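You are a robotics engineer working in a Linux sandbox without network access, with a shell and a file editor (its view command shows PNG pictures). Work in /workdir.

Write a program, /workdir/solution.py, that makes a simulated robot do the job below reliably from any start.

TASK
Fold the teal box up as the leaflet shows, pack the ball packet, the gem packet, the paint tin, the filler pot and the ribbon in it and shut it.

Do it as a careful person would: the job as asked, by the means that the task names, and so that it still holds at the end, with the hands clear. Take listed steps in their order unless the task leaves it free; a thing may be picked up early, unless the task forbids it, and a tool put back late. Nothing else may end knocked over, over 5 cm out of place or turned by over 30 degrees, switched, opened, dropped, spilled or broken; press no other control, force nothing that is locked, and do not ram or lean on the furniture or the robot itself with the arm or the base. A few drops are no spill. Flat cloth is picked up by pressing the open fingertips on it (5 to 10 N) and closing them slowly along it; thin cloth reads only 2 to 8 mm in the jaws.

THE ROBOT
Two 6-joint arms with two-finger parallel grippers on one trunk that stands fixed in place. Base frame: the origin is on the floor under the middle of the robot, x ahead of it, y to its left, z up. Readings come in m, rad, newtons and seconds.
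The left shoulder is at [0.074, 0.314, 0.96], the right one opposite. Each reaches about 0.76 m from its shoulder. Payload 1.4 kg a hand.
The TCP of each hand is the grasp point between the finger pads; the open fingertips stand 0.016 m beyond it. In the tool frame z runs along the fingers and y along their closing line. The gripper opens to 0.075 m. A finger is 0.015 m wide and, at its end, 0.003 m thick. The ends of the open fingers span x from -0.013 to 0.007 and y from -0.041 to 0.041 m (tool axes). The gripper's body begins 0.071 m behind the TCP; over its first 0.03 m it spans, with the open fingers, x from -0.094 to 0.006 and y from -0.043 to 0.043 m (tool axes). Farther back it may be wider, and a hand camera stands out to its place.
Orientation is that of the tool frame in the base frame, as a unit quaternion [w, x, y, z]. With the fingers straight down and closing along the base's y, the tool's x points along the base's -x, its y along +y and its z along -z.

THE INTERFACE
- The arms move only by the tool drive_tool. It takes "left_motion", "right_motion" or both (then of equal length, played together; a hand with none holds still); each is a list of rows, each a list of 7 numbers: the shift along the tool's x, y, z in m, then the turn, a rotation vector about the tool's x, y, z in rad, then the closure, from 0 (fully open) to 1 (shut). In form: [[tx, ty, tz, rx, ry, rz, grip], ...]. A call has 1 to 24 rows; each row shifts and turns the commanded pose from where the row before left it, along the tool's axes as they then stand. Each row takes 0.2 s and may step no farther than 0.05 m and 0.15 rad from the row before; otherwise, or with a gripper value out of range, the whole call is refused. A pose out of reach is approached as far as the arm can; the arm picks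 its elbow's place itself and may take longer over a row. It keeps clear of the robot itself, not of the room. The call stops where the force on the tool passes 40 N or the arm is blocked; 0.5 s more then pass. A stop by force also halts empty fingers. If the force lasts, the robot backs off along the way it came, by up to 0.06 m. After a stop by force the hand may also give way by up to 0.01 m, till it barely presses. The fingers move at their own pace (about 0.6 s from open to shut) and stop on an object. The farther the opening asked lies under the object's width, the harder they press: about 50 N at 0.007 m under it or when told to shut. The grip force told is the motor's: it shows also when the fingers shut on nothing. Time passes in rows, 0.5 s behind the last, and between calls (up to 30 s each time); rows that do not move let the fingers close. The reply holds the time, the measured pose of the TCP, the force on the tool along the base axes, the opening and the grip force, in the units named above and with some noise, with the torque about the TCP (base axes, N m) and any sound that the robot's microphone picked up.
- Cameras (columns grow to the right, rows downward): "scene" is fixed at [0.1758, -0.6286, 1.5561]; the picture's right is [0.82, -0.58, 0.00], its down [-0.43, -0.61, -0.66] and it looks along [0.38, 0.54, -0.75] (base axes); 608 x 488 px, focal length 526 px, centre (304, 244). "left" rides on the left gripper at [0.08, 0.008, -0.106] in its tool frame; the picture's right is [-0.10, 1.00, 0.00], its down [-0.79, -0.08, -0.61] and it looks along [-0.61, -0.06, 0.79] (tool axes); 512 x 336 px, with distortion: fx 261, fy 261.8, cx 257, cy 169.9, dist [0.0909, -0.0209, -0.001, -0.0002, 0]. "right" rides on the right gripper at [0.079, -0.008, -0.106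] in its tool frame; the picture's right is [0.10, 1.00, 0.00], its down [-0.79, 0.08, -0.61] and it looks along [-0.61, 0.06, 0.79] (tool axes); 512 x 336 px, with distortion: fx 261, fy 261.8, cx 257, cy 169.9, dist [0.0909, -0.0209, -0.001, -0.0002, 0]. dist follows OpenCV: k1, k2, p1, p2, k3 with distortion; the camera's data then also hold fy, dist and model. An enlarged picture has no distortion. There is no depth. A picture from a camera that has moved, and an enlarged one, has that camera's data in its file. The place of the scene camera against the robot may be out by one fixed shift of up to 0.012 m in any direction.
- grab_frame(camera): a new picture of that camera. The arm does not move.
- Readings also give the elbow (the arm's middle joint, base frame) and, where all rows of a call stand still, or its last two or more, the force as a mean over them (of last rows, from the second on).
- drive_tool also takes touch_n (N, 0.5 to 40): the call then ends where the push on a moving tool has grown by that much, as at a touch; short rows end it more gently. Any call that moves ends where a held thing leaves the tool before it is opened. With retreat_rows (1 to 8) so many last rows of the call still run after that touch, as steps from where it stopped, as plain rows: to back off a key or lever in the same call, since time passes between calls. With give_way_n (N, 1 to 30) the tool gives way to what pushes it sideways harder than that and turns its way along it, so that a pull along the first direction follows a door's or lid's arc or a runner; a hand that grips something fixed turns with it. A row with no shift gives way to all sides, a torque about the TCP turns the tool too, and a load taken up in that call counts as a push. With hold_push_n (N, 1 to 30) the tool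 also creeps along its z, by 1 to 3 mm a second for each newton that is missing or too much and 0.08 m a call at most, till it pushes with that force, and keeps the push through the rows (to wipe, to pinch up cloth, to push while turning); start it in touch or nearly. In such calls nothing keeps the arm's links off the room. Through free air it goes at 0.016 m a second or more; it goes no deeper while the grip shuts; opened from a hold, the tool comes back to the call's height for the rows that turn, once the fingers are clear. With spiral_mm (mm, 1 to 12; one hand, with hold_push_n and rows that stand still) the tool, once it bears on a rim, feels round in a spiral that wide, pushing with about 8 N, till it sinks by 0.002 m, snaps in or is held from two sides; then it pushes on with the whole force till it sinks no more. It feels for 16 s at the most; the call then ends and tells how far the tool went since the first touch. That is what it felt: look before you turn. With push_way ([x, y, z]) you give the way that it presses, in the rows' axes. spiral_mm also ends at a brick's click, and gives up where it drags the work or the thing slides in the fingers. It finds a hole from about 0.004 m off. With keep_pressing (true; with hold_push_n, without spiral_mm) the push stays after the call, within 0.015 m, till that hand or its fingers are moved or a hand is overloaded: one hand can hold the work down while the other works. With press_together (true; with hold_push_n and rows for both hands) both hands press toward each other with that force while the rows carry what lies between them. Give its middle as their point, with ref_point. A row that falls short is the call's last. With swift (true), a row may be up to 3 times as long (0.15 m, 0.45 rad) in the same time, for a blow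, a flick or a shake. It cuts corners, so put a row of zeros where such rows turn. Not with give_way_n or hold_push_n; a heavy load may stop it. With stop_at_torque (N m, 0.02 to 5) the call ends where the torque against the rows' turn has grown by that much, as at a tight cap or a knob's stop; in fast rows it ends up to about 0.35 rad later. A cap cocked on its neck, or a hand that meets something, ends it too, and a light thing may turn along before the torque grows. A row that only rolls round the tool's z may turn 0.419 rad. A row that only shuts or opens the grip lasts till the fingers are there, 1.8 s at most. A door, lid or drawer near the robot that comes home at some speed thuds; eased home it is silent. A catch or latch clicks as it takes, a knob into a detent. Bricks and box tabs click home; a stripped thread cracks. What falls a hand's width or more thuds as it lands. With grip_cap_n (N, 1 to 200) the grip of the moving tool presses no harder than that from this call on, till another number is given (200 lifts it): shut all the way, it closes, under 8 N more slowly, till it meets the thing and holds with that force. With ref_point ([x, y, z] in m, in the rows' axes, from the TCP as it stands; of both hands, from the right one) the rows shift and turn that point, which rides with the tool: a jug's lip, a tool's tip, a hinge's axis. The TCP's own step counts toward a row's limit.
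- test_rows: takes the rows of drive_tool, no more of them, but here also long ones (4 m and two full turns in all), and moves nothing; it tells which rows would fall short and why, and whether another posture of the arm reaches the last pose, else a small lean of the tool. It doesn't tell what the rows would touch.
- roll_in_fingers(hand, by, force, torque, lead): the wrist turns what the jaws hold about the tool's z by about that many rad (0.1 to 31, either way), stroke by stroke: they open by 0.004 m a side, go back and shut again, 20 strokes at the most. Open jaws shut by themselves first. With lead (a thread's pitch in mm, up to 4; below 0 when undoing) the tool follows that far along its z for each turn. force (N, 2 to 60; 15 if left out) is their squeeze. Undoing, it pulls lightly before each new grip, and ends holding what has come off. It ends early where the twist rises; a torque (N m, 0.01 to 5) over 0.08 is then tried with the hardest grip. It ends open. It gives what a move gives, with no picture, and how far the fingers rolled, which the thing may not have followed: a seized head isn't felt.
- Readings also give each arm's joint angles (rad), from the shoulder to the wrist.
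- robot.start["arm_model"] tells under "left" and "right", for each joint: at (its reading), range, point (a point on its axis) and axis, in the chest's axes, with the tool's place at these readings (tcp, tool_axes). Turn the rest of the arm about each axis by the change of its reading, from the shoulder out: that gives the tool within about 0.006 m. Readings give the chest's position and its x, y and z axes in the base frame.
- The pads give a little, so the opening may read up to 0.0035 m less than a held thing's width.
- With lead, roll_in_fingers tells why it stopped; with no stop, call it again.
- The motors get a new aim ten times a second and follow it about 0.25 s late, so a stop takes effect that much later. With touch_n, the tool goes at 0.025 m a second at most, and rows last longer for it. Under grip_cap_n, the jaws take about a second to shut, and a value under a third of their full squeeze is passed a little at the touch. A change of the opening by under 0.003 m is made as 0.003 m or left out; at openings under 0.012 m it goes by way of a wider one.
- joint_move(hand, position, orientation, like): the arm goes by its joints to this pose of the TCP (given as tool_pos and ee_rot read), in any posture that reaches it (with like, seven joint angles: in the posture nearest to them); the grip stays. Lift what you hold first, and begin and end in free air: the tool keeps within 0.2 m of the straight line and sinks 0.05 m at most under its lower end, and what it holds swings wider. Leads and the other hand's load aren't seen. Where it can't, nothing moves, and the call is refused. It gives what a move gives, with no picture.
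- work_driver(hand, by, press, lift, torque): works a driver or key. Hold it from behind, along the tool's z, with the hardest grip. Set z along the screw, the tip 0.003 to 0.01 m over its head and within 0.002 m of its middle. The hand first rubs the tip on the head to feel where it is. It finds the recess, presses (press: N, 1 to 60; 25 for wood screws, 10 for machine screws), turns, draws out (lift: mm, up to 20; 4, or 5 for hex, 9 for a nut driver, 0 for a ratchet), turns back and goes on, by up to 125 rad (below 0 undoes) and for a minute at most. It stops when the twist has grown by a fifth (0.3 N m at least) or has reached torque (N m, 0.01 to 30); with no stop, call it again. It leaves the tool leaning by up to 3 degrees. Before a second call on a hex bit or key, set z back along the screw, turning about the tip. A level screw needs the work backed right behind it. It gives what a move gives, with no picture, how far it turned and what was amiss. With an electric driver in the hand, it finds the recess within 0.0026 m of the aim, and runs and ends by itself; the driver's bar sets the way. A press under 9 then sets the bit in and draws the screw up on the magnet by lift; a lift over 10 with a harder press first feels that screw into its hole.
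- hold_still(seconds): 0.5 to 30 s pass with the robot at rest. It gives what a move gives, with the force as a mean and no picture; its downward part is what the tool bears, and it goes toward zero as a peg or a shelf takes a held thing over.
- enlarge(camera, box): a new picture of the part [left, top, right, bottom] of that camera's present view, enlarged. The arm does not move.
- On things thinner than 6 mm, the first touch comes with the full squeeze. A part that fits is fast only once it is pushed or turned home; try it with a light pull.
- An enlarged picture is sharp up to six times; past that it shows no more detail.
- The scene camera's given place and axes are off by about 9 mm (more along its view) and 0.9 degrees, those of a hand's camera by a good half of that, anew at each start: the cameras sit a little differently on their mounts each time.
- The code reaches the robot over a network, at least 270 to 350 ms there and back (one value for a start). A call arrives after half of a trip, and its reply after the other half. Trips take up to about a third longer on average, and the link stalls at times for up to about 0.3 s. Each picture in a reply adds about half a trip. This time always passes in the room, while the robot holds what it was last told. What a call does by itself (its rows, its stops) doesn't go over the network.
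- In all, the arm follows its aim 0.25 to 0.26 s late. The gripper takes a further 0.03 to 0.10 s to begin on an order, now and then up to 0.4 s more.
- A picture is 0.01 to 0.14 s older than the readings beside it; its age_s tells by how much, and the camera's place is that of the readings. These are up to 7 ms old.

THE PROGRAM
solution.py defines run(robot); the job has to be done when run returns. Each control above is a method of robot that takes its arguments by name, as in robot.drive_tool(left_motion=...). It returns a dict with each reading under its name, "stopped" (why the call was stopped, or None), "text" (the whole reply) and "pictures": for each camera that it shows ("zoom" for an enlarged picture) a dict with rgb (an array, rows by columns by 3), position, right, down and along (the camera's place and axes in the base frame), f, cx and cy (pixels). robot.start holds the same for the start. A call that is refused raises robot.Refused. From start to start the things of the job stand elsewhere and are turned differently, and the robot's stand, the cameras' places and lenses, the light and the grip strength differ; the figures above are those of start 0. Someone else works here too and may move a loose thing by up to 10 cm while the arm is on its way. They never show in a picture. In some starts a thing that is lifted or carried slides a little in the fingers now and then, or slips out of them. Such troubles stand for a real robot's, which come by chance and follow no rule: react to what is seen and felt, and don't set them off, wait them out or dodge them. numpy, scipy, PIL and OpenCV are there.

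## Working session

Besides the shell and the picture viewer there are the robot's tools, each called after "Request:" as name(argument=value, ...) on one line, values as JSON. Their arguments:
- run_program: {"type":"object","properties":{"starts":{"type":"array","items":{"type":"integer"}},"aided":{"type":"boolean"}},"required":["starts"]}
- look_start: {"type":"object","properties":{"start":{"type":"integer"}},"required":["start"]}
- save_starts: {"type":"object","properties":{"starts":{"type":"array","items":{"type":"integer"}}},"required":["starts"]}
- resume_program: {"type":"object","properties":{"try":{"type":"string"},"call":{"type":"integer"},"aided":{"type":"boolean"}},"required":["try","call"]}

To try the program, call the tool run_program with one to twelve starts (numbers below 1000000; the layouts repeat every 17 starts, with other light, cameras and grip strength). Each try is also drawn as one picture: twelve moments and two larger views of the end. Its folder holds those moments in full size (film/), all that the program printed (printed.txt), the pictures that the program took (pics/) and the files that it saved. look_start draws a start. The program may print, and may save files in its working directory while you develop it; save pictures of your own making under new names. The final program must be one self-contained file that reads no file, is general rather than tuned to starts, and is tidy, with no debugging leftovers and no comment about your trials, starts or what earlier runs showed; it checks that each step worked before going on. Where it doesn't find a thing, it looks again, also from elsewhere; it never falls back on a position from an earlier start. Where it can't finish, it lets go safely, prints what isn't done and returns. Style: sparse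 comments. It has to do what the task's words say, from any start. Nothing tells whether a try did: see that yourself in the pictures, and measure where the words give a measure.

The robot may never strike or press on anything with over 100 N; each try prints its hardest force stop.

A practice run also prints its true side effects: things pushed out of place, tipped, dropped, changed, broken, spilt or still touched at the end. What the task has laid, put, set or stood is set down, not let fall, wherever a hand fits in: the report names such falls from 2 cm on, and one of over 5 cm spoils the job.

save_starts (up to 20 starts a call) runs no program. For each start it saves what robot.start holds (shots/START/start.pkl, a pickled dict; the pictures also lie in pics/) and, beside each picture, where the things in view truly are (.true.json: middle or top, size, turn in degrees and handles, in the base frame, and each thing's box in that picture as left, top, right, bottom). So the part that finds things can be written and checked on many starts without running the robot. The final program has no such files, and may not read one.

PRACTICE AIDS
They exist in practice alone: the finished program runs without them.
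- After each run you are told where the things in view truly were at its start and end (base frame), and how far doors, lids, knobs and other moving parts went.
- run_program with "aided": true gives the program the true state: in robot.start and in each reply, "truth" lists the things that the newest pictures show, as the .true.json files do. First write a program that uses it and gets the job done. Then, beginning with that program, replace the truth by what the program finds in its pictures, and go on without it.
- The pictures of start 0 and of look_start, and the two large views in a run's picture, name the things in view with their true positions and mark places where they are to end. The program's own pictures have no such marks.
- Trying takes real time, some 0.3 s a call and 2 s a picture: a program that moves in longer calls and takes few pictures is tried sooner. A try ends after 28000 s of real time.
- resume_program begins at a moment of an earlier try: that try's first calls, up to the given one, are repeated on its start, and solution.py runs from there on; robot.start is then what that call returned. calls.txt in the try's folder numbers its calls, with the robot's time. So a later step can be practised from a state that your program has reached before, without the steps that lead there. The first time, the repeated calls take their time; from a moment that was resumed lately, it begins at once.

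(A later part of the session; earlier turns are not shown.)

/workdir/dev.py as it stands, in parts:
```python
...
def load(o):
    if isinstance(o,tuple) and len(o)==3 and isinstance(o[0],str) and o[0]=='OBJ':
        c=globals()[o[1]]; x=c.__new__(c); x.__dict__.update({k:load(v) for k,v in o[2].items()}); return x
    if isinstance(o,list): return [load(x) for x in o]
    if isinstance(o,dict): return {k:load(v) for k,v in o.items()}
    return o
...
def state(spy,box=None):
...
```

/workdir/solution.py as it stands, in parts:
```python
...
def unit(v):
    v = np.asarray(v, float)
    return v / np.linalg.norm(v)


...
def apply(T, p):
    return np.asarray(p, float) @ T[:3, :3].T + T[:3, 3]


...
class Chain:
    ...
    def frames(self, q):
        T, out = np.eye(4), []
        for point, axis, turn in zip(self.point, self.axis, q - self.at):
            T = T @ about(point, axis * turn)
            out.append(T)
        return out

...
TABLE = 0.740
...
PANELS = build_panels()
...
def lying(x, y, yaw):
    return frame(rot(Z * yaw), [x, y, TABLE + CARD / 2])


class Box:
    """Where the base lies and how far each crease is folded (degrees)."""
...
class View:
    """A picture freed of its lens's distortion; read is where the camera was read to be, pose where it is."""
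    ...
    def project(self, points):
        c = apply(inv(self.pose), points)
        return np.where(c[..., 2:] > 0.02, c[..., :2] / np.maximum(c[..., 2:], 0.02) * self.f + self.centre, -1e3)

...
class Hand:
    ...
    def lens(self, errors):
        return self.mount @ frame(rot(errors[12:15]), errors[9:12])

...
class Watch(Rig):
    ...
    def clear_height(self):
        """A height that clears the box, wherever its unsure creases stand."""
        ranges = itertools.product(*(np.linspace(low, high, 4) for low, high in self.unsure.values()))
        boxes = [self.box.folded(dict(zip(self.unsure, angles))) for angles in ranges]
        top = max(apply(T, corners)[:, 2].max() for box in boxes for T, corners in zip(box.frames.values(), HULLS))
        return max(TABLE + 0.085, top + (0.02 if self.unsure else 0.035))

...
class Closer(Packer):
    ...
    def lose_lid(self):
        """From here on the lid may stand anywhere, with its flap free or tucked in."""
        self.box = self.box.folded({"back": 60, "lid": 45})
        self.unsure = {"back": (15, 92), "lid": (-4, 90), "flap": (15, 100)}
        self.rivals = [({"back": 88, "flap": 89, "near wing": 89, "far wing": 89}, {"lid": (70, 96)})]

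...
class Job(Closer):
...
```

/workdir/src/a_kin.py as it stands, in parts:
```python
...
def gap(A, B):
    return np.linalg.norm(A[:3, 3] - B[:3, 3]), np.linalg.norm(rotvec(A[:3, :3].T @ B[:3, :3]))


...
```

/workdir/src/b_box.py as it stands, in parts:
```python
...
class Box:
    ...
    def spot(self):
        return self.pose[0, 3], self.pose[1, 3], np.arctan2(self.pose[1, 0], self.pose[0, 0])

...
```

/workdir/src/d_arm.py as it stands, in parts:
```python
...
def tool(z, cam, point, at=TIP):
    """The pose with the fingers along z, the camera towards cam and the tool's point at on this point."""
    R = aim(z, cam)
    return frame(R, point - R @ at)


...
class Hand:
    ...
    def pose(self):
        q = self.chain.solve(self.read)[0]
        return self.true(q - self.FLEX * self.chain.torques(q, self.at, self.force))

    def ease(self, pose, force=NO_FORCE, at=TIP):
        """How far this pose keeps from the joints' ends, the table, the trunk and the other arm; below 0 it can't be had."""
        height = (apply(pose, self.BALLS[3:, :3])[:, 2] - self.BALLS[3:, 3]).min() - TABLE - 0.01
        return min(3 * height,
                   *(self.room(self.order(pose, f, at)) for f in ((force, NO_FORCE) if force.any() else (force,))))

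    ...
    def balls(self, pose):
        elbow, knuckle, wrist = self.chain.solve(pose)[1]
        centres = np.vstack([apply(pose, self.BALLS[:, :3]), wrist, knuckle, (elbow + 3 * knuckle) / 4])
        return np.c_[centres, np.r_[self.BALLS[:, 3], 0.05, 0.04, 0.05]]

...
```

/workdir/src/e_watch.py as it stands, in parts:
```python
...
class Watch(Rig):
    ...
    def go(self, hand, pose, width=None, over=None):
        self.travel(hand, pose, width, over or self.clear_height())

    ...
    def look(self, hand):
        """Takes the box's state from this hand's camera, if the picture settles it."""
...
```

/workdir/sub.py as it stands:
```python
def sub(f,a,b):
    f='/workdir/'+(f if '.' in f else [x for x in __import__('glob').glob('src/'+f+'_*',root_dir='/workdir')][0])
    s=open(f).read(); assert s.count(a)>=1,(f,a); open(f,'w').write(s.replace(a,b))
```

```bash
cd /workdir && cat > /tmp/reach.py <<'EOF'
import pickle,sys,importlib.util,numpy as np
spec=importlib.util.spec_from_file_location('s',sys.argv[1]); s=importlib.util.module_from_spec(spec); spec.loader.exec_module(s)
globals().update({k:v for k,v in vars(s).items() if not k.startswith('__')})
class R: pass
r=R(); r.start=pickle.load(open('shots/175/start.pkl','rb'))
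job=Job(r)
fold={n:90 for n in PANELS if n!='base'}; fold['flap']=65
hand=job.right
hand.others=job.left.balls(tool(-Z,-X,np.array(job.PARKS['left'])))
def count(x,y):
    self=job
    job.box=Box(lying(x,y,0),dict(fold)); job.lose_lid()
    crease = next(reversed(self.unsure), "base")
    middle = apply(self.box.frames[crease], np.r_[PANELS[crease][3].mean(0), 0])
    middle = np.r_[(2 * middle[:2] + self.box.pose[:2, 3]) / 3, self.clear_height() + 0.04]
    steeper = 1.6 * max(0, middle[2] - TABLE - 0.15)
    out=[]
    for lean, distance in ((0.15 - steeper, 0.07), (0.4 - steeper, 0.14), (0.6 - steeper, 0.08)):
        poses = [tool(-Z - lean * side, side, middle + distance * side) for side in map(heading, np.arange(8) * np.pi / 4)]
        out.append(' '.join('%4.0f'%(100*hand.ease(T)) if T[0,3]<x+0.08 else '   .' for T in poses))
    return middle.round(3), out
for x,y in ((0.375,-0.061),(0.39,-0.064),(0.415,-0.042),(0.365,-0.116),(0.36,-0.03),(0.37,-0.19)):
    m,o=count(x,y); print(x,y,m); print('\n'.join(o))
print(hand.chain.range, hand.chain.point[0])
EOF
python3 /tmp/reach.py solution.py; sed -n '/def travel/,$p' src/d_arm.py
```

```text
0.375 -0.061 [ 0.375 -0.094  1.059]
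 -52  -88  -23  -33  -41  -43  -37  -28
   .    .  -57  -38  -10   -6  -20    .
   .  -93  -71  -37    6   14  -12  -67
0.39 -0.064 [ 0.39  -0.097  1.059]
 -54  -85  -29  -39  -47  -48  -43  -33
   .    .  -56  -41  -10   -6  -22    .
   .  -90  -70  -39    6   14  -15  -66
0.415 -0.042 [ 0.415 -0.075  1.059]
 -53  -87  -45  -54  -61  -63  -58  -48
   .    .  -53  -55  -12   -7  -30    .
   .  -91  -66  -54    3   12  -23  -62
0.365 -0.116 [ 0.365 -0.149  1.059]
 -63  -77  -15  -24  -32  -32  -26  -16
   .    .  -62  -23   -9   -8  -19    .
   .  -84  -75  -21    9   12  -15  -74
0.36 -0.03 [ 0.36  -0.063  1.059]
 -43  -97  -25  -34  -43  -46  -41  -31
   .    .  -56  -53  -11   -5  -17    .
   .  -99  -71  -51    2   15   -8  -65
0.37 -0.19 [ 0.37  -0.223  1.059]
 -85  -56  -14  -24  -29  -28  -20  -11
   .    .  -44  -17   -9  -10  -24    .
   .  -81  -49  -11   12    6  -24  -78
[[-2.58309     3.01942   ]
 [-1.53589     2.05949   ]
 [ 0.48933286  3.05433   ]
 [-1.53589     1.53589   ]
 [ 0.03491     3.10669   ]
 [-2.05949     2.05949   ]] [ 0.0601 -0.3002  0.9191]
    def travel(self, hand, pose, width=None, over=0.0):
        """Goes by the joints through free air, on a long way with the fingertips at the height over; they close last."""
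        way = [hand.want, hand.lifted(pose, 0)]
        shift, turn = gap(*way)
        if shift > 0.05 or turn > 0.5:
            way[1:1] = [hand.lifted(T, over - apply(T, TIP)[2]) for T in way]
        if hand.adrift:
            self.anchor(hand)
        low, high = (hand.chain.range + [0.01, -0.01]).T
        way = [np.clip(hand.joints(T), low, high) for T in way]
        width = hand.width if width is None else width
        steps = []
        for a, b in zip(way, way[1:]):
            hand.width = width if b is way[-1] else max(width, hand.width)
            count = int(np.abs(b - a) @ [0.5, 0.5, 0.4, 0.25, 0.2, 0.05] / 0.06 + np.abs(b - a).max() / 0.16) + 1
            path = np.linspace(a, b, count + 1)[1:]
            if len(way) > 2 and a is way[1]:
                path[:-1] = np.reshape([hand.above(q, over - 0.012) for q in path[:-1]], (-1, 6))
            steps += [(q, hand.width) for q in path]
        hand.want, hand.force, hand.trim = hand.true(way[-1]), NO_FORCE, np.zeros(6)
        self.play(hand, steps)

    def anchor(self, hand):
        """After a stop the commanded pose is known only roughly; a move by the joints sets it anew."""
        pose = hand.read
        x, y, z, w = Rotation.from_matrix(pose[:3, :3]).as_quat().tolist()
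        try:
            self.note(self.robot.joint_move(hand=hand.name, position=pose[:3, 3].tolist(), orientation=[w, x, y, z]))
        except self.robot.Refused:
            return
        hand.told, hand.adrift = pose, False
```

```bash
cd /workdir && sed -i '/^for x,y in/,$d' /tmp/reach.py && cat >> /tmp/reach.py <<'EOF'
import copy
v0=View(r.start['pictures']['right'])
def vis(T,x,y):
    v=v0; v.pose=T@hand.lens(hand.errors)
    g=np.array([(x+a,y+b,TABLE+h) for a in np.linspace(-.085,.085,5) for b in np.linspace(-.087,.087,5) for h in (0,0.054)])
    uv=v.project(g); ok=(uv[:,0]>4)&(uv[:,0]<508)&(uv[:,1]>4)&(uv[:,1]<165)
    return ok.mean()
def table(x,y,rings,state=None):
    self=job
    job.box=Box(lying(x,y,0),dict(fold)); job.lose_lid()
    if state: state()
    crease = next(reversed(self.unsure), "base")
    middle = apply(self.box.frames[crease], np.r_[PANELS[crease][3].mean(0), 0])
    middle = np.r_[(2 * middle[:2] + self.box.pose[:2, 3]) / 3, self.clear_height() + 0.04]
    steeper = 1.6 * max(0, middle[2] - TABLE - 0.15)
    out=unit((middle-hand.chain.point[0])*[1,1,0])
    print(x,y,middle.round(3))
    for lean,distance,slant,pull in rings:
        poses = [tool(-Z - (lean-steeper) * side+slant*out, side, middle + distance * side-pull*out) for side in map(heading, np.arange(8) * np.pi / 4)]
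        print((lean,distance,slant,pull),' '.join('%4.0f/%3.0f'%(100*hand.ease(T),100*vis(T,x,y)) if T[0,3]<x+0.08 and hand.ease(T)>-0.1 else '       .' for T in poses))
if __name__=='__main__':
  rings=[(0.15,.07,0,0),(.4,.14,0,0),(.6,.08,0,0)]+[(l,d,s,p) for l,d in ((0.15,.07),(.3,.1),(.4,.14)) for s,p in ((.3,.03),(.3,.08),(.45,.05),(.45,.11),(.6,.1))]
  for x,y in ((0.375,-0.061),(0.415,-0.03),(0.37,-0.19)):
    table(x,y,rings)
EOF
python3 /tmp/reach.py solution.py; ls runs/098_start139 | head -30; cat mk.py | head -60
```

```text
0.375 -0.061 [ 0.375 -0.094  1.059]
(0.15, 0.07, 0, 0)        .        .        .        .        .        .        .        .
(0.4, 0.14, 0, 0)        .        .        .        .  -10/100   -6/ 98        .        .
(0.6, 0.08, 0, 0)        .        .        .        .    6/ 66   14/ 80        .        .
(0.15, 0.07, 0.3, 0.03)        .        .  -10/100   16/ 96    3/100    0/ 98    9/ 98   24/ 84
(0.15, 0.07, 0.3, 0.08)        .        .  -10/100   15/100    3/100   -0/ 98    9/ 94   23/ 92
(0.15, 0.07, 0.45, 0.05)        .        .   -8/ 96   33/ 96   18/ 90   15/ 94   25/ 98   27/ 80
(0.15, 0.07, 0.45, 0.11)        .        .   -8/100   27/ 98   12/100    9/100   19/ 98   26/ 92
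(0.15, 0.07, 0.6, 0.1)        .        .   -6/100   40/ 96   25/ 90   21/ 96   32/100   26/ 88
(0.3, 0.1, 0.3, 0.03)        .        .        .   15/ 96   14/ 90   14/ 96   15/100   10/ 92
(0.3, 0.1, 0.3, 0.08)        .        .        .   14/ 96   10/100    9/100   12/100    6/ 98
(0.3, 0.1, 0.45, 0.05)        .        .        .   31/ 92   26/ 80   24/ 92   28/100    9/ 90
(0.3, 0.1, 0.45, 0.11)        .        .        .   24/ 96   15/100   13/100   19/100    3/ 98
(0.3, 0.1, 0.6, 0.1)        .        .        .   36/ 92   26/ 88   24/ 92   31/100    5/ 94
(0.4, 0.14, 0.3, 0.03)        .        .        .   10/ 96   16/ 98   17/ 98   14/100   -6/ 92
(0.4, 0.14, 0.3, 0.08)        .        .        .    8/ 98    7/100    8/100    8/100        .
(0.4, 0.14, 0.45, 0.05)        .        .        .   22/ 96   23/ 90   23/ 92   24/100   -9/ 90
(0.4, 0.14, 0.45, 0.11)        .        .        .    9/ 98    6/100    7/100   10/100        .
(0.4, 0.14, 0.6, 0.1)        .        .        .    8/ 96   14/ 90   16/ 96   21/100        .
0.415 -0.03 [ 0.415 -0.063  1.059]
(0.15, 0.07, 0, 0)        .        .        .        .        .        .        .        .
(0.4, 0.14, 0, 0)        .        .        .        .        .   -7/ 98        .        .
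(0.6, 0.08, 0, 0)        .        .        .        .    1/ 66   12/ 80        .        .
(0.15, 0.07, 0.3, 0.03)        .        .        .   13/ 96   -1/100   -4/ 98    5/ 98   20/ 84
(0.15, 0.07, 0.3, 0.08)        .        .        .   16/100    3/100    0/ 98    9/ 94   24/ 92
(0.15, 0.07, 0.45, 0.05)        .        .   -8/ 94   34/ 96   20/ 90   16/ 94   26/ 98   28/ 80
(0.15, 0.07, 0.45, 0.11)        .        .   -9/100   32/ 98   18/100   14/100   24/ 98   27/ 92
(0.15, 0.07, 0.6, 0.1)        .        .   -6/100   48/ 96   32/ 90   28/ 96   39/100   28/ 88
(0.3, 0.1, 0.3, 0.03)        .        .        .   13/ 96   15/ 90   16/ 96   15/100   10/ 92
(0.3, 0.1, 0.3, 0.08)        .        .        .   15/ 96   14/100   14/100   15/100   11/ 98
(0.3, 0.1, 0.45, 0.05)        .        .        .   33/ 92   31/ 80   30/ 92   32/100   13/ 90
(0.3, 0.1, 0.45, 0.11)        .        .        .   30/ 96   24/100   23/100   27/100    9/ 98
(0.3, 0.1, 0.6, 0.1)        .        .        .   42/ 92   37/ 88   35/ 92   41/100   11/ 94
(0.4, 0.14, 0.3, 0.03)        .        .        .    8/ 96   21/ 98   23/ 98   16/100   -6/ 92
(0.4, 0.14, 0.3, 0.08)        .        .        .   10/ 98   16/100   17/100   14/100   -6/ 98
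(0.4, 0.14, 0.45, 0.05)        .        .        .   28/ 96   32/ 90   33/ 92   31/100   -2/ 90
(0.4, 0.14, 0.45, 0.11)        .        .        .   20/ 98   21/100   21/100   22/100   -9/ 98
(0.4, 0.14, 0.6, 0.1)        .        .        .   20/ 96   32/ 90   31/ 96   35/100   -7/ 92
0.37 -0.19 [ 0.37  -0.223  1.059]
(0.15, 0.07, 0, 0)        .        .        .        .        .        .        .        .
(0.4, 0.14, 0, 0)        .        .        .        .   -9/100        .        .        .
(0.6, 0.08, 0, 0)        .        .        .        .   12/ 66    6/ 80        .        .
(0.15, 0.07, 0.3, 0.03)        .        .   22/100    9/ 94   -1/ 96    2/100   14/ 90   -6/ 76
(0.15, 0.07, 0.3, 0.08)        .        .   19/100    4/ 98   -5/100   -3/ 98    9/ 90   -7/ 88
(0.15, 0.07, 0.45, 0.05)        .        .   22/100   20/ 88   10/ 84   12/ 98   26/ 92   -5/ 70
(0.15, 0.07, 0.45, 0.11)        .        .   21/100   10/ 96   -1/100    2/100   16/ 94   -6/ 86
(0.15, 0.07, 0.6, 0.1)        .        .   21/100   21/ 92   10/ 90   13/ 98   28/ 94   -4/ 76
(0.3, 0.1, 0.3, 0.03)        .        .    2/100   11/ 88    8/ 90    9/ 98   13/ 98        .
(0.3, 0.1, 0.3, 0.08)        .        .   -3/100    4/ 96   -1/100    0/100    7/ 98        .
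(0.3, 0.1, 0.45, 0.05)        .        .    0/100   20/ 84   14/ 76   15/ 94   24/ 98        .
(0.3, 0.1, 0.45, 0.11)        .        .   -9/100    6/ 94   -1/100    0/100   11/ 98        .
(0.3, 0.1, 0.6, 0.1)        .        .   -8/100   16/ 86    8/ 90    9/ 96   22/ 98        .
(0.4, 0.14, 0.3, 0.03)        .        .        .    7/ 92    6/ 92    6/ 98    7/ 98        .
(0.4, 0.14, 0.3, 0.08)        .        .        .   -3/ 98   -7/100   -8/100    0/ 98        .
(0.4, 0.14, 0.45, 0.05)        .        .        .   12/ 92    8/ 90    7/ 98   12/ 98        .
(0.4, 0.14, 0.45, 0.11)        .        .        .   -8/ 98        .        .        .        .
(0.4, 0.14, 0.6, 0.1)        .        .        .   -2/ 92        .        .        .        .
calls.pkl
calls.txt
film.png
looks.pkl
out.txt
printed.txt
solution.py
state1.pkl
state10.pkl
state11.pkl
state2.pkl
state3.pkl
state4.pkl
state5.pkl
state6.pkl
state7.pkl
state8.pkl
state9.pkl
#!/usr/bin/env python3
"""mk.py [-r run state] [-u until] [-v level] [extra.py]: dev build; mk.py final: plain build"""
import sys,glob,base64,zlib,pickle,py_compile
a=sys.argv[1:]; s=''.join(open(f).read() for f in sorted(glob.glob('/workdir/src/*.py')))
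if a!=['final']:
    s+=open('/workdir/dev.py').read()
    while a:
        k=a.pop(0)
        if k=='-r':
            pre=a.pop(0); st=a.pop(0)
            for run in sorted(glob.glob('/workdir/runs/'+pre+'*')):
                if not glob.glob(run+'/state%s.pkl'%st): continue
                b=open(run+'/state%s.pkl'%st,'rb').read()
                s+='RESUME.append(%r)\n'%base64.b64encode(zlib.compress(b)).decode(); print('resume',run,'call',pickle.loads(b)[0])
        elif k=='-u': s+='UNTIL=%s\n'%a.pop(0)
        elif k=='-v': s+='VERBOSE=%s\n'%a.pop(0)
        else: s+=open(k).read()
if a==['final']:
    import re; s=re.sub(r'(?m)^ *say\(.*\n','',s).replace('item.score, ','_, ')
open('/workdir/solution.py','w').write(s); py_compile.compile('/workdir/solution.py',doraise=True)
```

```bash
cd /workdir && python3 - <<'EOF'
from sub import sub
sub('e','''    def search(self, hand):
        """Looks at the box from several sides until it is seen."""
        for _ in range(2):
            crease = next(reversed(self.unsure), "base")
            middle = apply(self.box.frames[crease], np.r_[PANELS[crease][3].mean(0), 0])
            middle = np.r_[(2 * middle[:2] + self.box.pose[:2, 3]) / 3, self.clear_height() + 0.04]
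            steeper = 1.6 * max(0, middle[2] - TABLE - 0.15)
            for lean, distance in ((0.15 - steeper, 0.07), (0.4 - steeper, 0.14), (0.6 - steeper, 0.08)):
                poses = [tool(-Z - lean * side, side, middle + distance * side)
                         for side in map(heading, np.arange(8) * np.pi / 4)]
                poses = [T for T in poses if hand.ease(T) > 0.03 and T[0, 3] < self.box.spot[0] + 0.08]
                for pose in sorted(poses, key=lambda T: gap(T, hand.want)[1]):
                    self.go(hand, pose, 0)
                    if self.look(hand):
                        return
''','''    def viewpoints(self, hand):
        """Poses round the box's unsure part. High up, the wrist reaches few unless the fingers slant outwards."""
        crease = next(reversed(self.unsure), "base")
        middle = apply(self.box.frames[crease], np.r_[PANELS[crease][3].mean(0), 0])
        middle = np.r_[(2 * middle[:2] + self.box.pose[:2, 3]) / 3, self.clear_height() + 0.04]
        steeper = 1.6 * max(0, middle[2] - TABLE - 0.15)
        outwards = 1.65 * steeper * unit((middle - hand.chain.point[0]) * [1, 1, 0])
        for lean, distance, slant in ((0.15, 0.07, 0), (0.4, 0.14, 0), (0.6, 0.08, 0), (0.3, 0.1, outwards)):
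            poses = [tool(-Z - (lean - steeper) * side + slant, side, middle + distance * side - 0.12 * slant)
                     for side in map(heading, np.arange(8) * np.pi / 4)]
            poses = [T for T in poses if hand.ease(T) > 0.03 and T[0, 3] < self.box.spot[0] + 0.08]
            yield from sorted(poses, key=lambda T: gap(T, hand.want)[1])

    def search(self, hand):
        """Looks at the box from several sides until it is seen."""
        for _ in range(2):
            for pose in self.viewpoints(hand):
                self.go(hand, pose, 0)
                if self.look(hand):
                    return
''')
EOF
cat dev.py; python3 -c "
import pickle
for s in (139,154,163,167,168,173):
    print(s,[pickle.load(open(f'runs/098_start{s}/state{k}.pkl','rb'))[0] for k in (10,11)])"
```

```text
# ---- dev harness
import pickle, io, contextlib, traceback, base64, zlib, time, sys
np.set_printoptions(suppress=True, linewidth=200, precision=1)
TN={'right side':'near','left side':'far','right front ear':'near front ear','left front ear':'far front ear','right back ear':'near back ear','left back ear':'far back ear','front wall':'front','wall top':'top','inner wall':'inner','back wall':'back','lid':'lid','lid flap':'flap','right lid wing':'near wing','left lid wing':'far wing'}
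def short(n): return ''.join(w[0] for w in n.split()) if ' ' in n else n
def dump(o):
    if isinstance(o,(Hand,Chain,Box,Ground,Rig)) or type(o).__name__ in('Item',): return ('OBJ',type(o).__name__,{k:dump(v) for k,v in o.__dict__.items() if k not in('robot','left','right')})
    if isinstance(o,list): return [dump(x) for x in o]
    if isinstance(o,dict): return {k:dump(v) for k,v in o.items()}
    return o
def load(o):
    if isinstance(o,tuple) and len(o)==3 and isinstance(o[0],str) and o[0]=='OBJ':
        c=globals()[o[1]]; x=c.__new__(c); x.__dict__.update({k:load(v) for k,v in o[2].items()}); return x
    if isinstance(o,list): return [load(x) for x in o]
    if isinstance(o,dict): return {k:load(v) for k,v in o.items()}
    return o
class Spy:
    def __init__(s,robot,n=0): s.r=robot; s.start=robot.start; s.Refused=robot.Refused; s.n=n; s.T={}; s.now={}; s.calls=[]; s.pic=None; s.t=0; s.upd(robot.start)
    def upd(s,r):
        if 'truth' in r: s.now={t['name']:t for t in r['truth']}; s.T.update(s.now)
        s.t=r.get('t',s.t)
    def folds(s): return {TN[k[9:]]:t['now'] for k,t in s.now.items() if k[9:] in TN}
    def __getattr__(s,name):
        def call(**kw):
            assert s.t<LIMIT,'time limit'; s.n+=1; r=getattr(s.r,name)(**kw); s.upd(r)
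            if r.get('pictures'): s.pic=r['pictures']
            odd=[l for l in r.get('text','').split('\n') if l.startswith(('stopped','heard')) or 'out of reach' in l]
            if odd: print('  ! #%d'%s.n,' | '.join(odd).replace('; the commanded pose is now the measured one','')[:220])
            s.calls.append((s.n,name,kw,{k:v for k,v in r.items() if k not in('pictures','text')}))
            return r
        return call
def state(spy,box=None):
    b=spy.T.get('teal box'); out=''
    if b:
        out='T(%.3f %.3f %.0f%s)'%(*b['centre'][:2],b['yaw']%360-180,' tilt%d'%b['tilt'] if b['tilt'] else '')
        if box: out+=' e(%.0f %.0f %.1f z%.1f)'%((box.spot[0]-b['centre'][0])*1e3,(box.spot[1]-b['centre'][1])*1e3,box.spot[2]/RAD-(b['yaw']%360-180),(box.pose[2,3]-TABLE-CARD/2)*1e3)
    F=spy.folds()
    for n in CREASES:
        t=F.get(n); m=box.fold[n] if box else None
        if box is None:
            if t is not None and abs(t)>3: out+=' %s %.0f'%(short(n),t)
        elif (t is not None and abs(t-m)>3) or n in state.watch: out+=' %s %.0f/%s'%(short(n),m,'%.0f'%t if t is not None else '?')
    return out
state.watch=()
LOOKS=[]; _find=find_box
def find_box(box,view,unsure=None,*a,**kw):
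    t0=time.process_time(); fit=_find(box,view,unsure,*a,**kw); spy=JOB.robot; state.watch=tuple(unsure or ())
    cam=list(spy.pic)[0]; ok=fit.good and all(fit.shows(c) for c in unsure or ())
    if VERBOSE>1 or not ok or unsure: print(' look #%d %s n%d %.2f%s'%(spy.n,cam[0],fit.count,fit.share,'' if ok else ' BAD' if not fit.good else ' UNSHOWN'),state(spy,fit.box))
    pic=dict(spy.pic[cam]); pic['rgb']=cv2.imencode('.png',np.asarray(pic['rgb'],'u1'))[1]
    LOOKS.append(dict(n=spy.n,cam=cam,pic=pic,pose=view.pose,box=(box.pose,box.fold),unsure=unsure,a=a,kw=kw,fit=(fit.box.pose,fit.box.fold,fit.count,fit.share,ok),truth=dict(spy.now),T=dict(spy.T)))
    return fit
def say(*a):
    print('  #%d'%JOB.robot.n,*[round(x,4) if isinstance(x,float) else x for x in a],re.sub(r' (front 90|near 89|far 89|nfe 90|ffe 90|near 90|far 90)','',state(JOB.robot)))
_cal=Hand.calibrate
def cal(self,s,spot,lee):
    r=_cal(self,s,spot,lee)
    if len(s)>4: print(' cal',self.name,len(s),'miss',r[1]*1e3,'dq',self.errors[:6]/RAD,'base',self.errors[6:9]*1e3,'cam',self.errors[9:12]*1e3)
    return r
Hand.calibrate=cal
def traced(cls,*names):
    for n in names:
        def f(self,*a,_f=getattr(cls,n),_n=n,**k):
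            r=_f(self,*a,**k); say(_n); return r
        setattr(cls,n,f)
traced(Builder,'lock_tabs'); traced(Closer,'prop')
def rel(spy,name):
    b=spy.T.get('teal box'); t=spy.now.get(name)
    if not b or not t: return ''
    p=rot(-Z*(b['yaw']-180)*RAD)@(np.array(t['centre'])-b['centre'])
    return 'true in box (%.0f %.0f %.0f) yaw %.0f tilt %d'%(*p*1e3,(t['yaw']-b['yaw']+90)%180-90,t['tilt'])
_spot=Packer.spot_item; ITEMLOOKS=[]
def spot_item(self,item,view,near,span):
    ok=_spot(self,item,view,near,span); spy=self.robot; t=spy.now.get(item.name)
    if not ok: print('  #%d no %s (span %.2f)'%(spy.n,item.name,span)) if span<.1 or item.pose is not None else 0
    elif item.name in self.seats: print('  #%d %s %.2f seat'%(spy.n,item.name,item.score),(self.seats[item.name][:2,3]*1e3).round(),rel(spy,item.name))
    elif span<.1 or t and np.linalg.norm(item.pose[:2,3]-t['centre'][:2])>.03: print('  #%d %s %.2f z%.0f'%(spy.n,item.name,item.score,item.pose[2,3]*1e3-740),((item.pose[:2,3]-t['centre'][:2])*1e3).round() if t else item.pose[:2,3]*1e3)
    return ok
Packer.spot_item=spot_item
_tr=Packer.transfer
def transfer(self,item):
    _tr(self,item); print('  planned',item.name,(apply(inv(self.box.pose),item.pose[:3,3])[:2]*1e3).round())
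Packer.transfer=transfer
LIMIT=3000
VERBOSE=1; RESUME=[]; UNTIL=99; HOOK=None
def run(robot):
    global JOB
    with open('out.txt','w') as o, contextlib.redirect_stdout(o):
        try:
            if RESUME:
                C=[pickle.loads(zlib.decompress(base64.b64decode(r))) for r in RESUME]; C=[(n,k,load(d)) for n,k,d in C]
                n,k,JOB=min(C,key=lambda c:sum(np.linalg.norm(h.read[:3,3]-robot.start[h.name+'_tool_pos']) for h in c[2].hands)); JOB.robot=Spy(robot,n); JOB.left,JOB.right=JOB.hands; JOB.__dict__.setdefault('rivals',[]); JOB.__dict__.setdefault('home',None)
            else: k=0; JOB=Job(Spy(robot))
            spy=JOB.robot; steps=JOB.steps()
            if HOOK: HOOK(JOB)
            for i in range(k,min(UNTIL,len(steps))):
                print('==',i,steps[i][0],'#%d t=%.0f'%(spy.n,spy.t)); ok=JOB.attempt(*steps[i])
                if i==0: print('edge',JOB.ground.edge,np.round(JOB.flat_spot(),3).tolist(),np.round(JOB.tray_spot(),3).tolist())
                if not ok: print('GAVE UP'); break
                pickle.dump((spy.n,i+1,dump(JOB)),open('state%d.pkl'%(i+1),'wb'))
            else:
                if UNTIL>len(steps): JOB.withdraw()
            print('== end #%d t=%.0f'%(spy.n,spy.t),state(spy))
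        except Exception: traceback.print_exc(file=o)
        pickle.dump(LOOKS,open('looks.pkl','wb')); pickle.dump(JOB.robot.calls,open('calls.pkl','wb'))
139 [773, 902]
154 [762, 906]
163 [845, 961]
167 [873, 1017]
168 [836, 953]
173 [766, 890]
```

```bash
cd /workdir && cat > hk2.py <<'EOF'
def HOOK(job):
    keep=job.box
    job.lose_lid()
    for pose in list(job.viewpoints(job.right)):
        job.box=keep; job.lose_lid()
        job.go(job.right,pose,0)
        ok=job.look(job.right)
        print('VIEW',(pose[:3,3]*1e3).round(),(pose[:3,2]*100).round(),'ease %.2f'%job.right.ease(pose),ok,'slope %.0f'%job.slope)
EOF
./mk.py -r 098_start173 11 hk2.py
```

```text
resume /workdir/runs/098_start173 call 890
```

Request:
resume_program(try="098_start173", call=890, aided=true)

```text
start 173: the program ran to its end; ended at 1950 s after 17 calls; force stops 0; side effects: none; picture: runs/101_start173/film.png
truly, at the start (base frame, m): teal box middle [0.424, -0.391, 0.741], turned 161.0 degrees; ball packet middle [0.439, 0.04, 0.758], turned 152.0 degrees; teal box inside top [0.424, -0.393, 0.743], turned 161.0 degrees; gem packet middle [0.441, 0.13, 0.757], turned 152.0 degrees; paint tin middle [0.551, 0.165, 0.758], turned 152.0 degrees; filler pot middle [0.48, 0.203, 0.758], turned 152.0 degrees; ribbon middle [0.512, 0.092, 0.757], turned 152.0 degrees; teal box right front ear middle [0.359, -0.25, 0.741], turned to -0.0 degrees (shut 90.0, open 0.0); teal box right side middle [0.322, -0.356, 0.741], turned to -0.0 degrees (shut 90.0, open 0.0); teal box front wall middle [0.461, -0.284, 0.741], turned to -0.0 degrees (shut 90.0, open 0.0); teal box wall top middle [0.471, -0.256, 0.741], turned to -0.0 degrees (shut 90.0, open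 0.0); teal box inner wall middle [0.48, -0.228, 0.741], turned to -0.0 degrees (shut 90.0, open 0.0); teal box right back ear middle [0.285, -0.462, 0.741], turned to 0.0 degrees (shut 90.0, open 0.0); teal box left front ear middle [0.563, -0.32, 0.741], turned to -0.0 degrees (shut 90.0, open 0.0); teal box back wall middle [0.387, -0.498, 0.741], turned to -0.0 degrees (shut 90.0, open 0.0); teal box left side middle [0.526, -0.426, 0.741], turned to -0.0 degrees (shut 90.0, open 0.0)
truly, at the end (base frame, m): ball packet middle [0.402, -0.171, 0.753], turned -177.0 degrees; gem packet middle [0.324, -0.209, 0.752], turned -176.0 degrees; paint tin middle [0.336, -0.156, 0.753], turned 80.0 degrees; filler pot middle [0.35, -0.252, 0.753], turned 81.0 degrees; ribbon middle [0.397, -0.219, 0.752], turned 80.0 degrees; teal box right back ear middle [0.323, -0.289, 0.768], turned to 89.5 degrees (shut 90.0, open 0.0); teal box back wall middle [0.375, -0.289, 0.768], turned to 87.7 degrees (shut 90.0, open 0.0); teal box right lid wing middle [0.292, -0.212, 0.77], turned to 90.5 degrees (shut 90.0, open 0.0); teal box lid middle [0.369, -0.209, 0.791], turned to 94.5 degrees (shut 90.0, open 0.0); teal box right side middle [0.287, -0.208, 0.768], turned to 91.0 degrees (shut 90.0, open 0.0); teal box left lid wing middle [0.446, -0.2, 0.77], turned to 89.2 degrees (shut 90.0, open 0.0); teal box left side middle [0.45, -0.196, 0.768], turned to 89.7 degrees (shut 90.0, open 0.0); teal box wall top middle [0.362, -0.118, 0.795], turned to 87.2 degrees (shut 90.0, open 0.0); teal box inner wall middle [0.362, -0.122, 0.769], turned to 92.0 degrees (shut 90.0, open 0.0); teal box front wall middle [0.362, -0.115, 0.768], turned to 89.5 degrees (shut 90.0, open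 0.0); leaflet middle [0.686, -0.371, 0.873], turned -98.0 degrees
truly, parts that move: teal box right front ear turns from 90 (shut) to 0 (open) degrees: -0 at the start, -1.8 to 129.9 on the way, 89.6 at the end; teal box right side turns from 90 (shut) to 0 (open) degrees: -0 at the start, -0 to 129 on the way, 91 at the end; teal box front wall turns from 90 (shut) to 0 (open) degrees: -0 at the start, -3.8 to 90.6 on the way, 89.5 at the end; teal box wall top turns from 90 (shut) to 0 (open) degrees: -0 at the start, -0.1 to 89.7 on the way, 87.2 at the end; teal box inner wall turns from 90 (shut) to 0 (open) degrees: -0 at the start, -0 to 108.1 on the way, 92 at the end; teal box right back ear turns from 90 (shut) to 0 (open) degrees: 0 at the start, 0 to 149.2 on the way, 89.5 at the end; teal box left front ear turns from 90 (shut) to 0 (open) degrees: -0 at the start, -6 to 131.5 on the way, 89.6 at the end; teal box back wall turns from 90 (shut) to 0 (open) degrees: -0 at the start, -0.3 to 87.7 on the way, 87.7 at the end
```

```bash
cd /workdir && cat runs/101_start173/out.txt | cut -c1-150; ./mk.py final && diff old/final_099.py solution.py
```

```text
 look #892 r n103 0.97 UNSHOWN T(0.368 -0.202 4) e(-0 -0 -0.2 z0.1) back 88/88 lid 91/94 flap 62/85
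 look #892 r n103 0.97 T(0.368 -0.202 4) e(-0 -0 -0.2 z0.1) lid 91/94 flap 89/85
VIEW [ 282. -236. 1074.] [ 31.  -0. -95.] ease 0.05 True slope 179
 look #894 r n125 0.97 T(0.368 -0.202 4) e(-2 1 0.2 z-0.1) back 89/88 lid 91/94 flap 57/85
 look #894 r n123 0.97 T(0.368 -0.202 4) e(-2 2 0.2 z-0.0) lid 92/94 flap 89/85
VIEW [ 208. -248. 1073.] [ 42.   8. -90.] ease 0.06 True slope 180
 look #896 r n192 0.74 UNSHOWN T(0.368 -0.202 4) e(6 -1 -0.1 z-0.3) back 90/88 lid 93/94 flap 97/85
 look #896 r n231 0.85 T(0.368 -0.202 4) e(6 -0 -0.0 z-2.0) lid 95/94 flap 89/85
VIEW [ 238. -321. 1073.] [ 41.  10. -90.] ease 0.08 True slope 183
 look #899 r n174 0.86 T(0.368 -0.202 4) e(5 1 -0.1 z-0.6) back 90/? lid 92/94 flap 75/85
 look #899 r n157 0.87 T(0.368 -0.202 4) e(6 1 -0.1 z-2.0) lid 93/94 flap 89/85
VIEW [ 238. -175. 1073.] [ 42.   6. -91.] ease 0.12 True slope 182
 look #901 r n256 0.93 T(0.368 -0.202 4) e(6 -1 -0.5 z-0.8) back 91/? lid 91/94 flap 74/85
 look #901 r n244 0.94 T(0.368 -0.202 4) e(6 -1 -0.5 z-1.8) lid 91/94 flap 89/85
VIEW [ 310. -145. 1074.] [ 40.   6. -91.] ease 0.09 True slope 182
 look #904 r n291 0.83 UNSHOWN T(0.368 -0.202 4) e(5 0 -0.1 z-2.5) back 99/88 lid 81/94 flap 52/?
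 look #904 r n174 0.89 T(0.368 -0.202 4) e(5 -0 -0.2 z-1.6) lid 87/94
VIEW [ 311. -352. 1074.] [ 40.  11. -91.] ease 0.17 False slope 105
== end #907 t=1950 T(0.368 -0.202 4) top 87 back 88 lid 94 near 91 nbe 90 nw 90 far 90 fbe 90 fw 89
915a916,928
>     def viewpoints(self, hand):
>         """Poses round the box's unsure part. High up, the wrist reaches few unless the fingers slant outwards."""
>         crease = next(reversed(self.unsure), "base")
>         middle = apply(self.box.frames[crease], np.r_[PANELS[crease][3].mean(0), 0])
>         middle = np.r_[(2 * middle[:2] + self.box.pose[:2, 3]) / 3, self.clear_height() + 0.04]
>         steeper = 1.6 * max(0, middle[2] - TABLE - 0.15)
>         outwards = 1.65 * steeper * unit((middle - hand.chain.point[0]) * [1, 1, 0])
>         for lean, distance, slant in ((0.15, 0.07, 0), (0.4, 0.14, 0), (0.6, 0.08, 0), (0.3, 0.1, outwards)):
>             poses = [tool(-Z - (lean - steeper) * side + slant, side, middle + distance * side - 0.12 * slant)
>                      for side in map(heading, np.arange(8) * np.pi / 4)]
>             poses = [T for T in poses if hand.ease(T) > 0.03 and T[0, 3] < self.box.spot[0] + 0.08]
>             yield from sorted(poses, key=lambda T: gap(T, hand.want)[1])
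> 
919,930c932,935
<             crease = next(reversed(self.unsure), "base")
<             middle = apply(self.box.frames[crease], np.r_[PANELS[crease][3].mean(0), 0])
<             middle = np.r_[(2 * middle[:2] + self.box.pose[:2, 3]) / 3, self.clear_height() + 0.04]
<             steeper = 1.6 * max(0, middle[2] - TABLE - 0.15)
<             for lean, distance in ((0.15 - steeper, 0.07), (0.4 - steeper, 0.14), (0.6 - steeper, 0.08)):
<                 poses = [tool(-Z - lean * side, side, middle + distance * side)
<                          for side in map(heading, np.arange(8) * np.pi / 4)]
<                 poses = [T for T in poses if hand.ease(T) > 0.03 and T[0, 3] < self.box.spot[0] + 0.08]
<                 for pose in sorted(poses, key=lambda T: gap(T, hand.want)[1]):
<                     self.go(hand, pose, 0)
<                     if self.look(hand):
<                         return
---
>             for pose in self.viewpoints(hand):
>                 self.go(hand, pose, 0)
>                 if self.look(hand):
>                     return
```

```bash
cd /workdir && cp solution.py old/final_102.py && rm -rf old/src_102 && cp -r src old/src_102 && grep -c "say(\|pickle\|RESUME" solution.py
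```

```text
0
```

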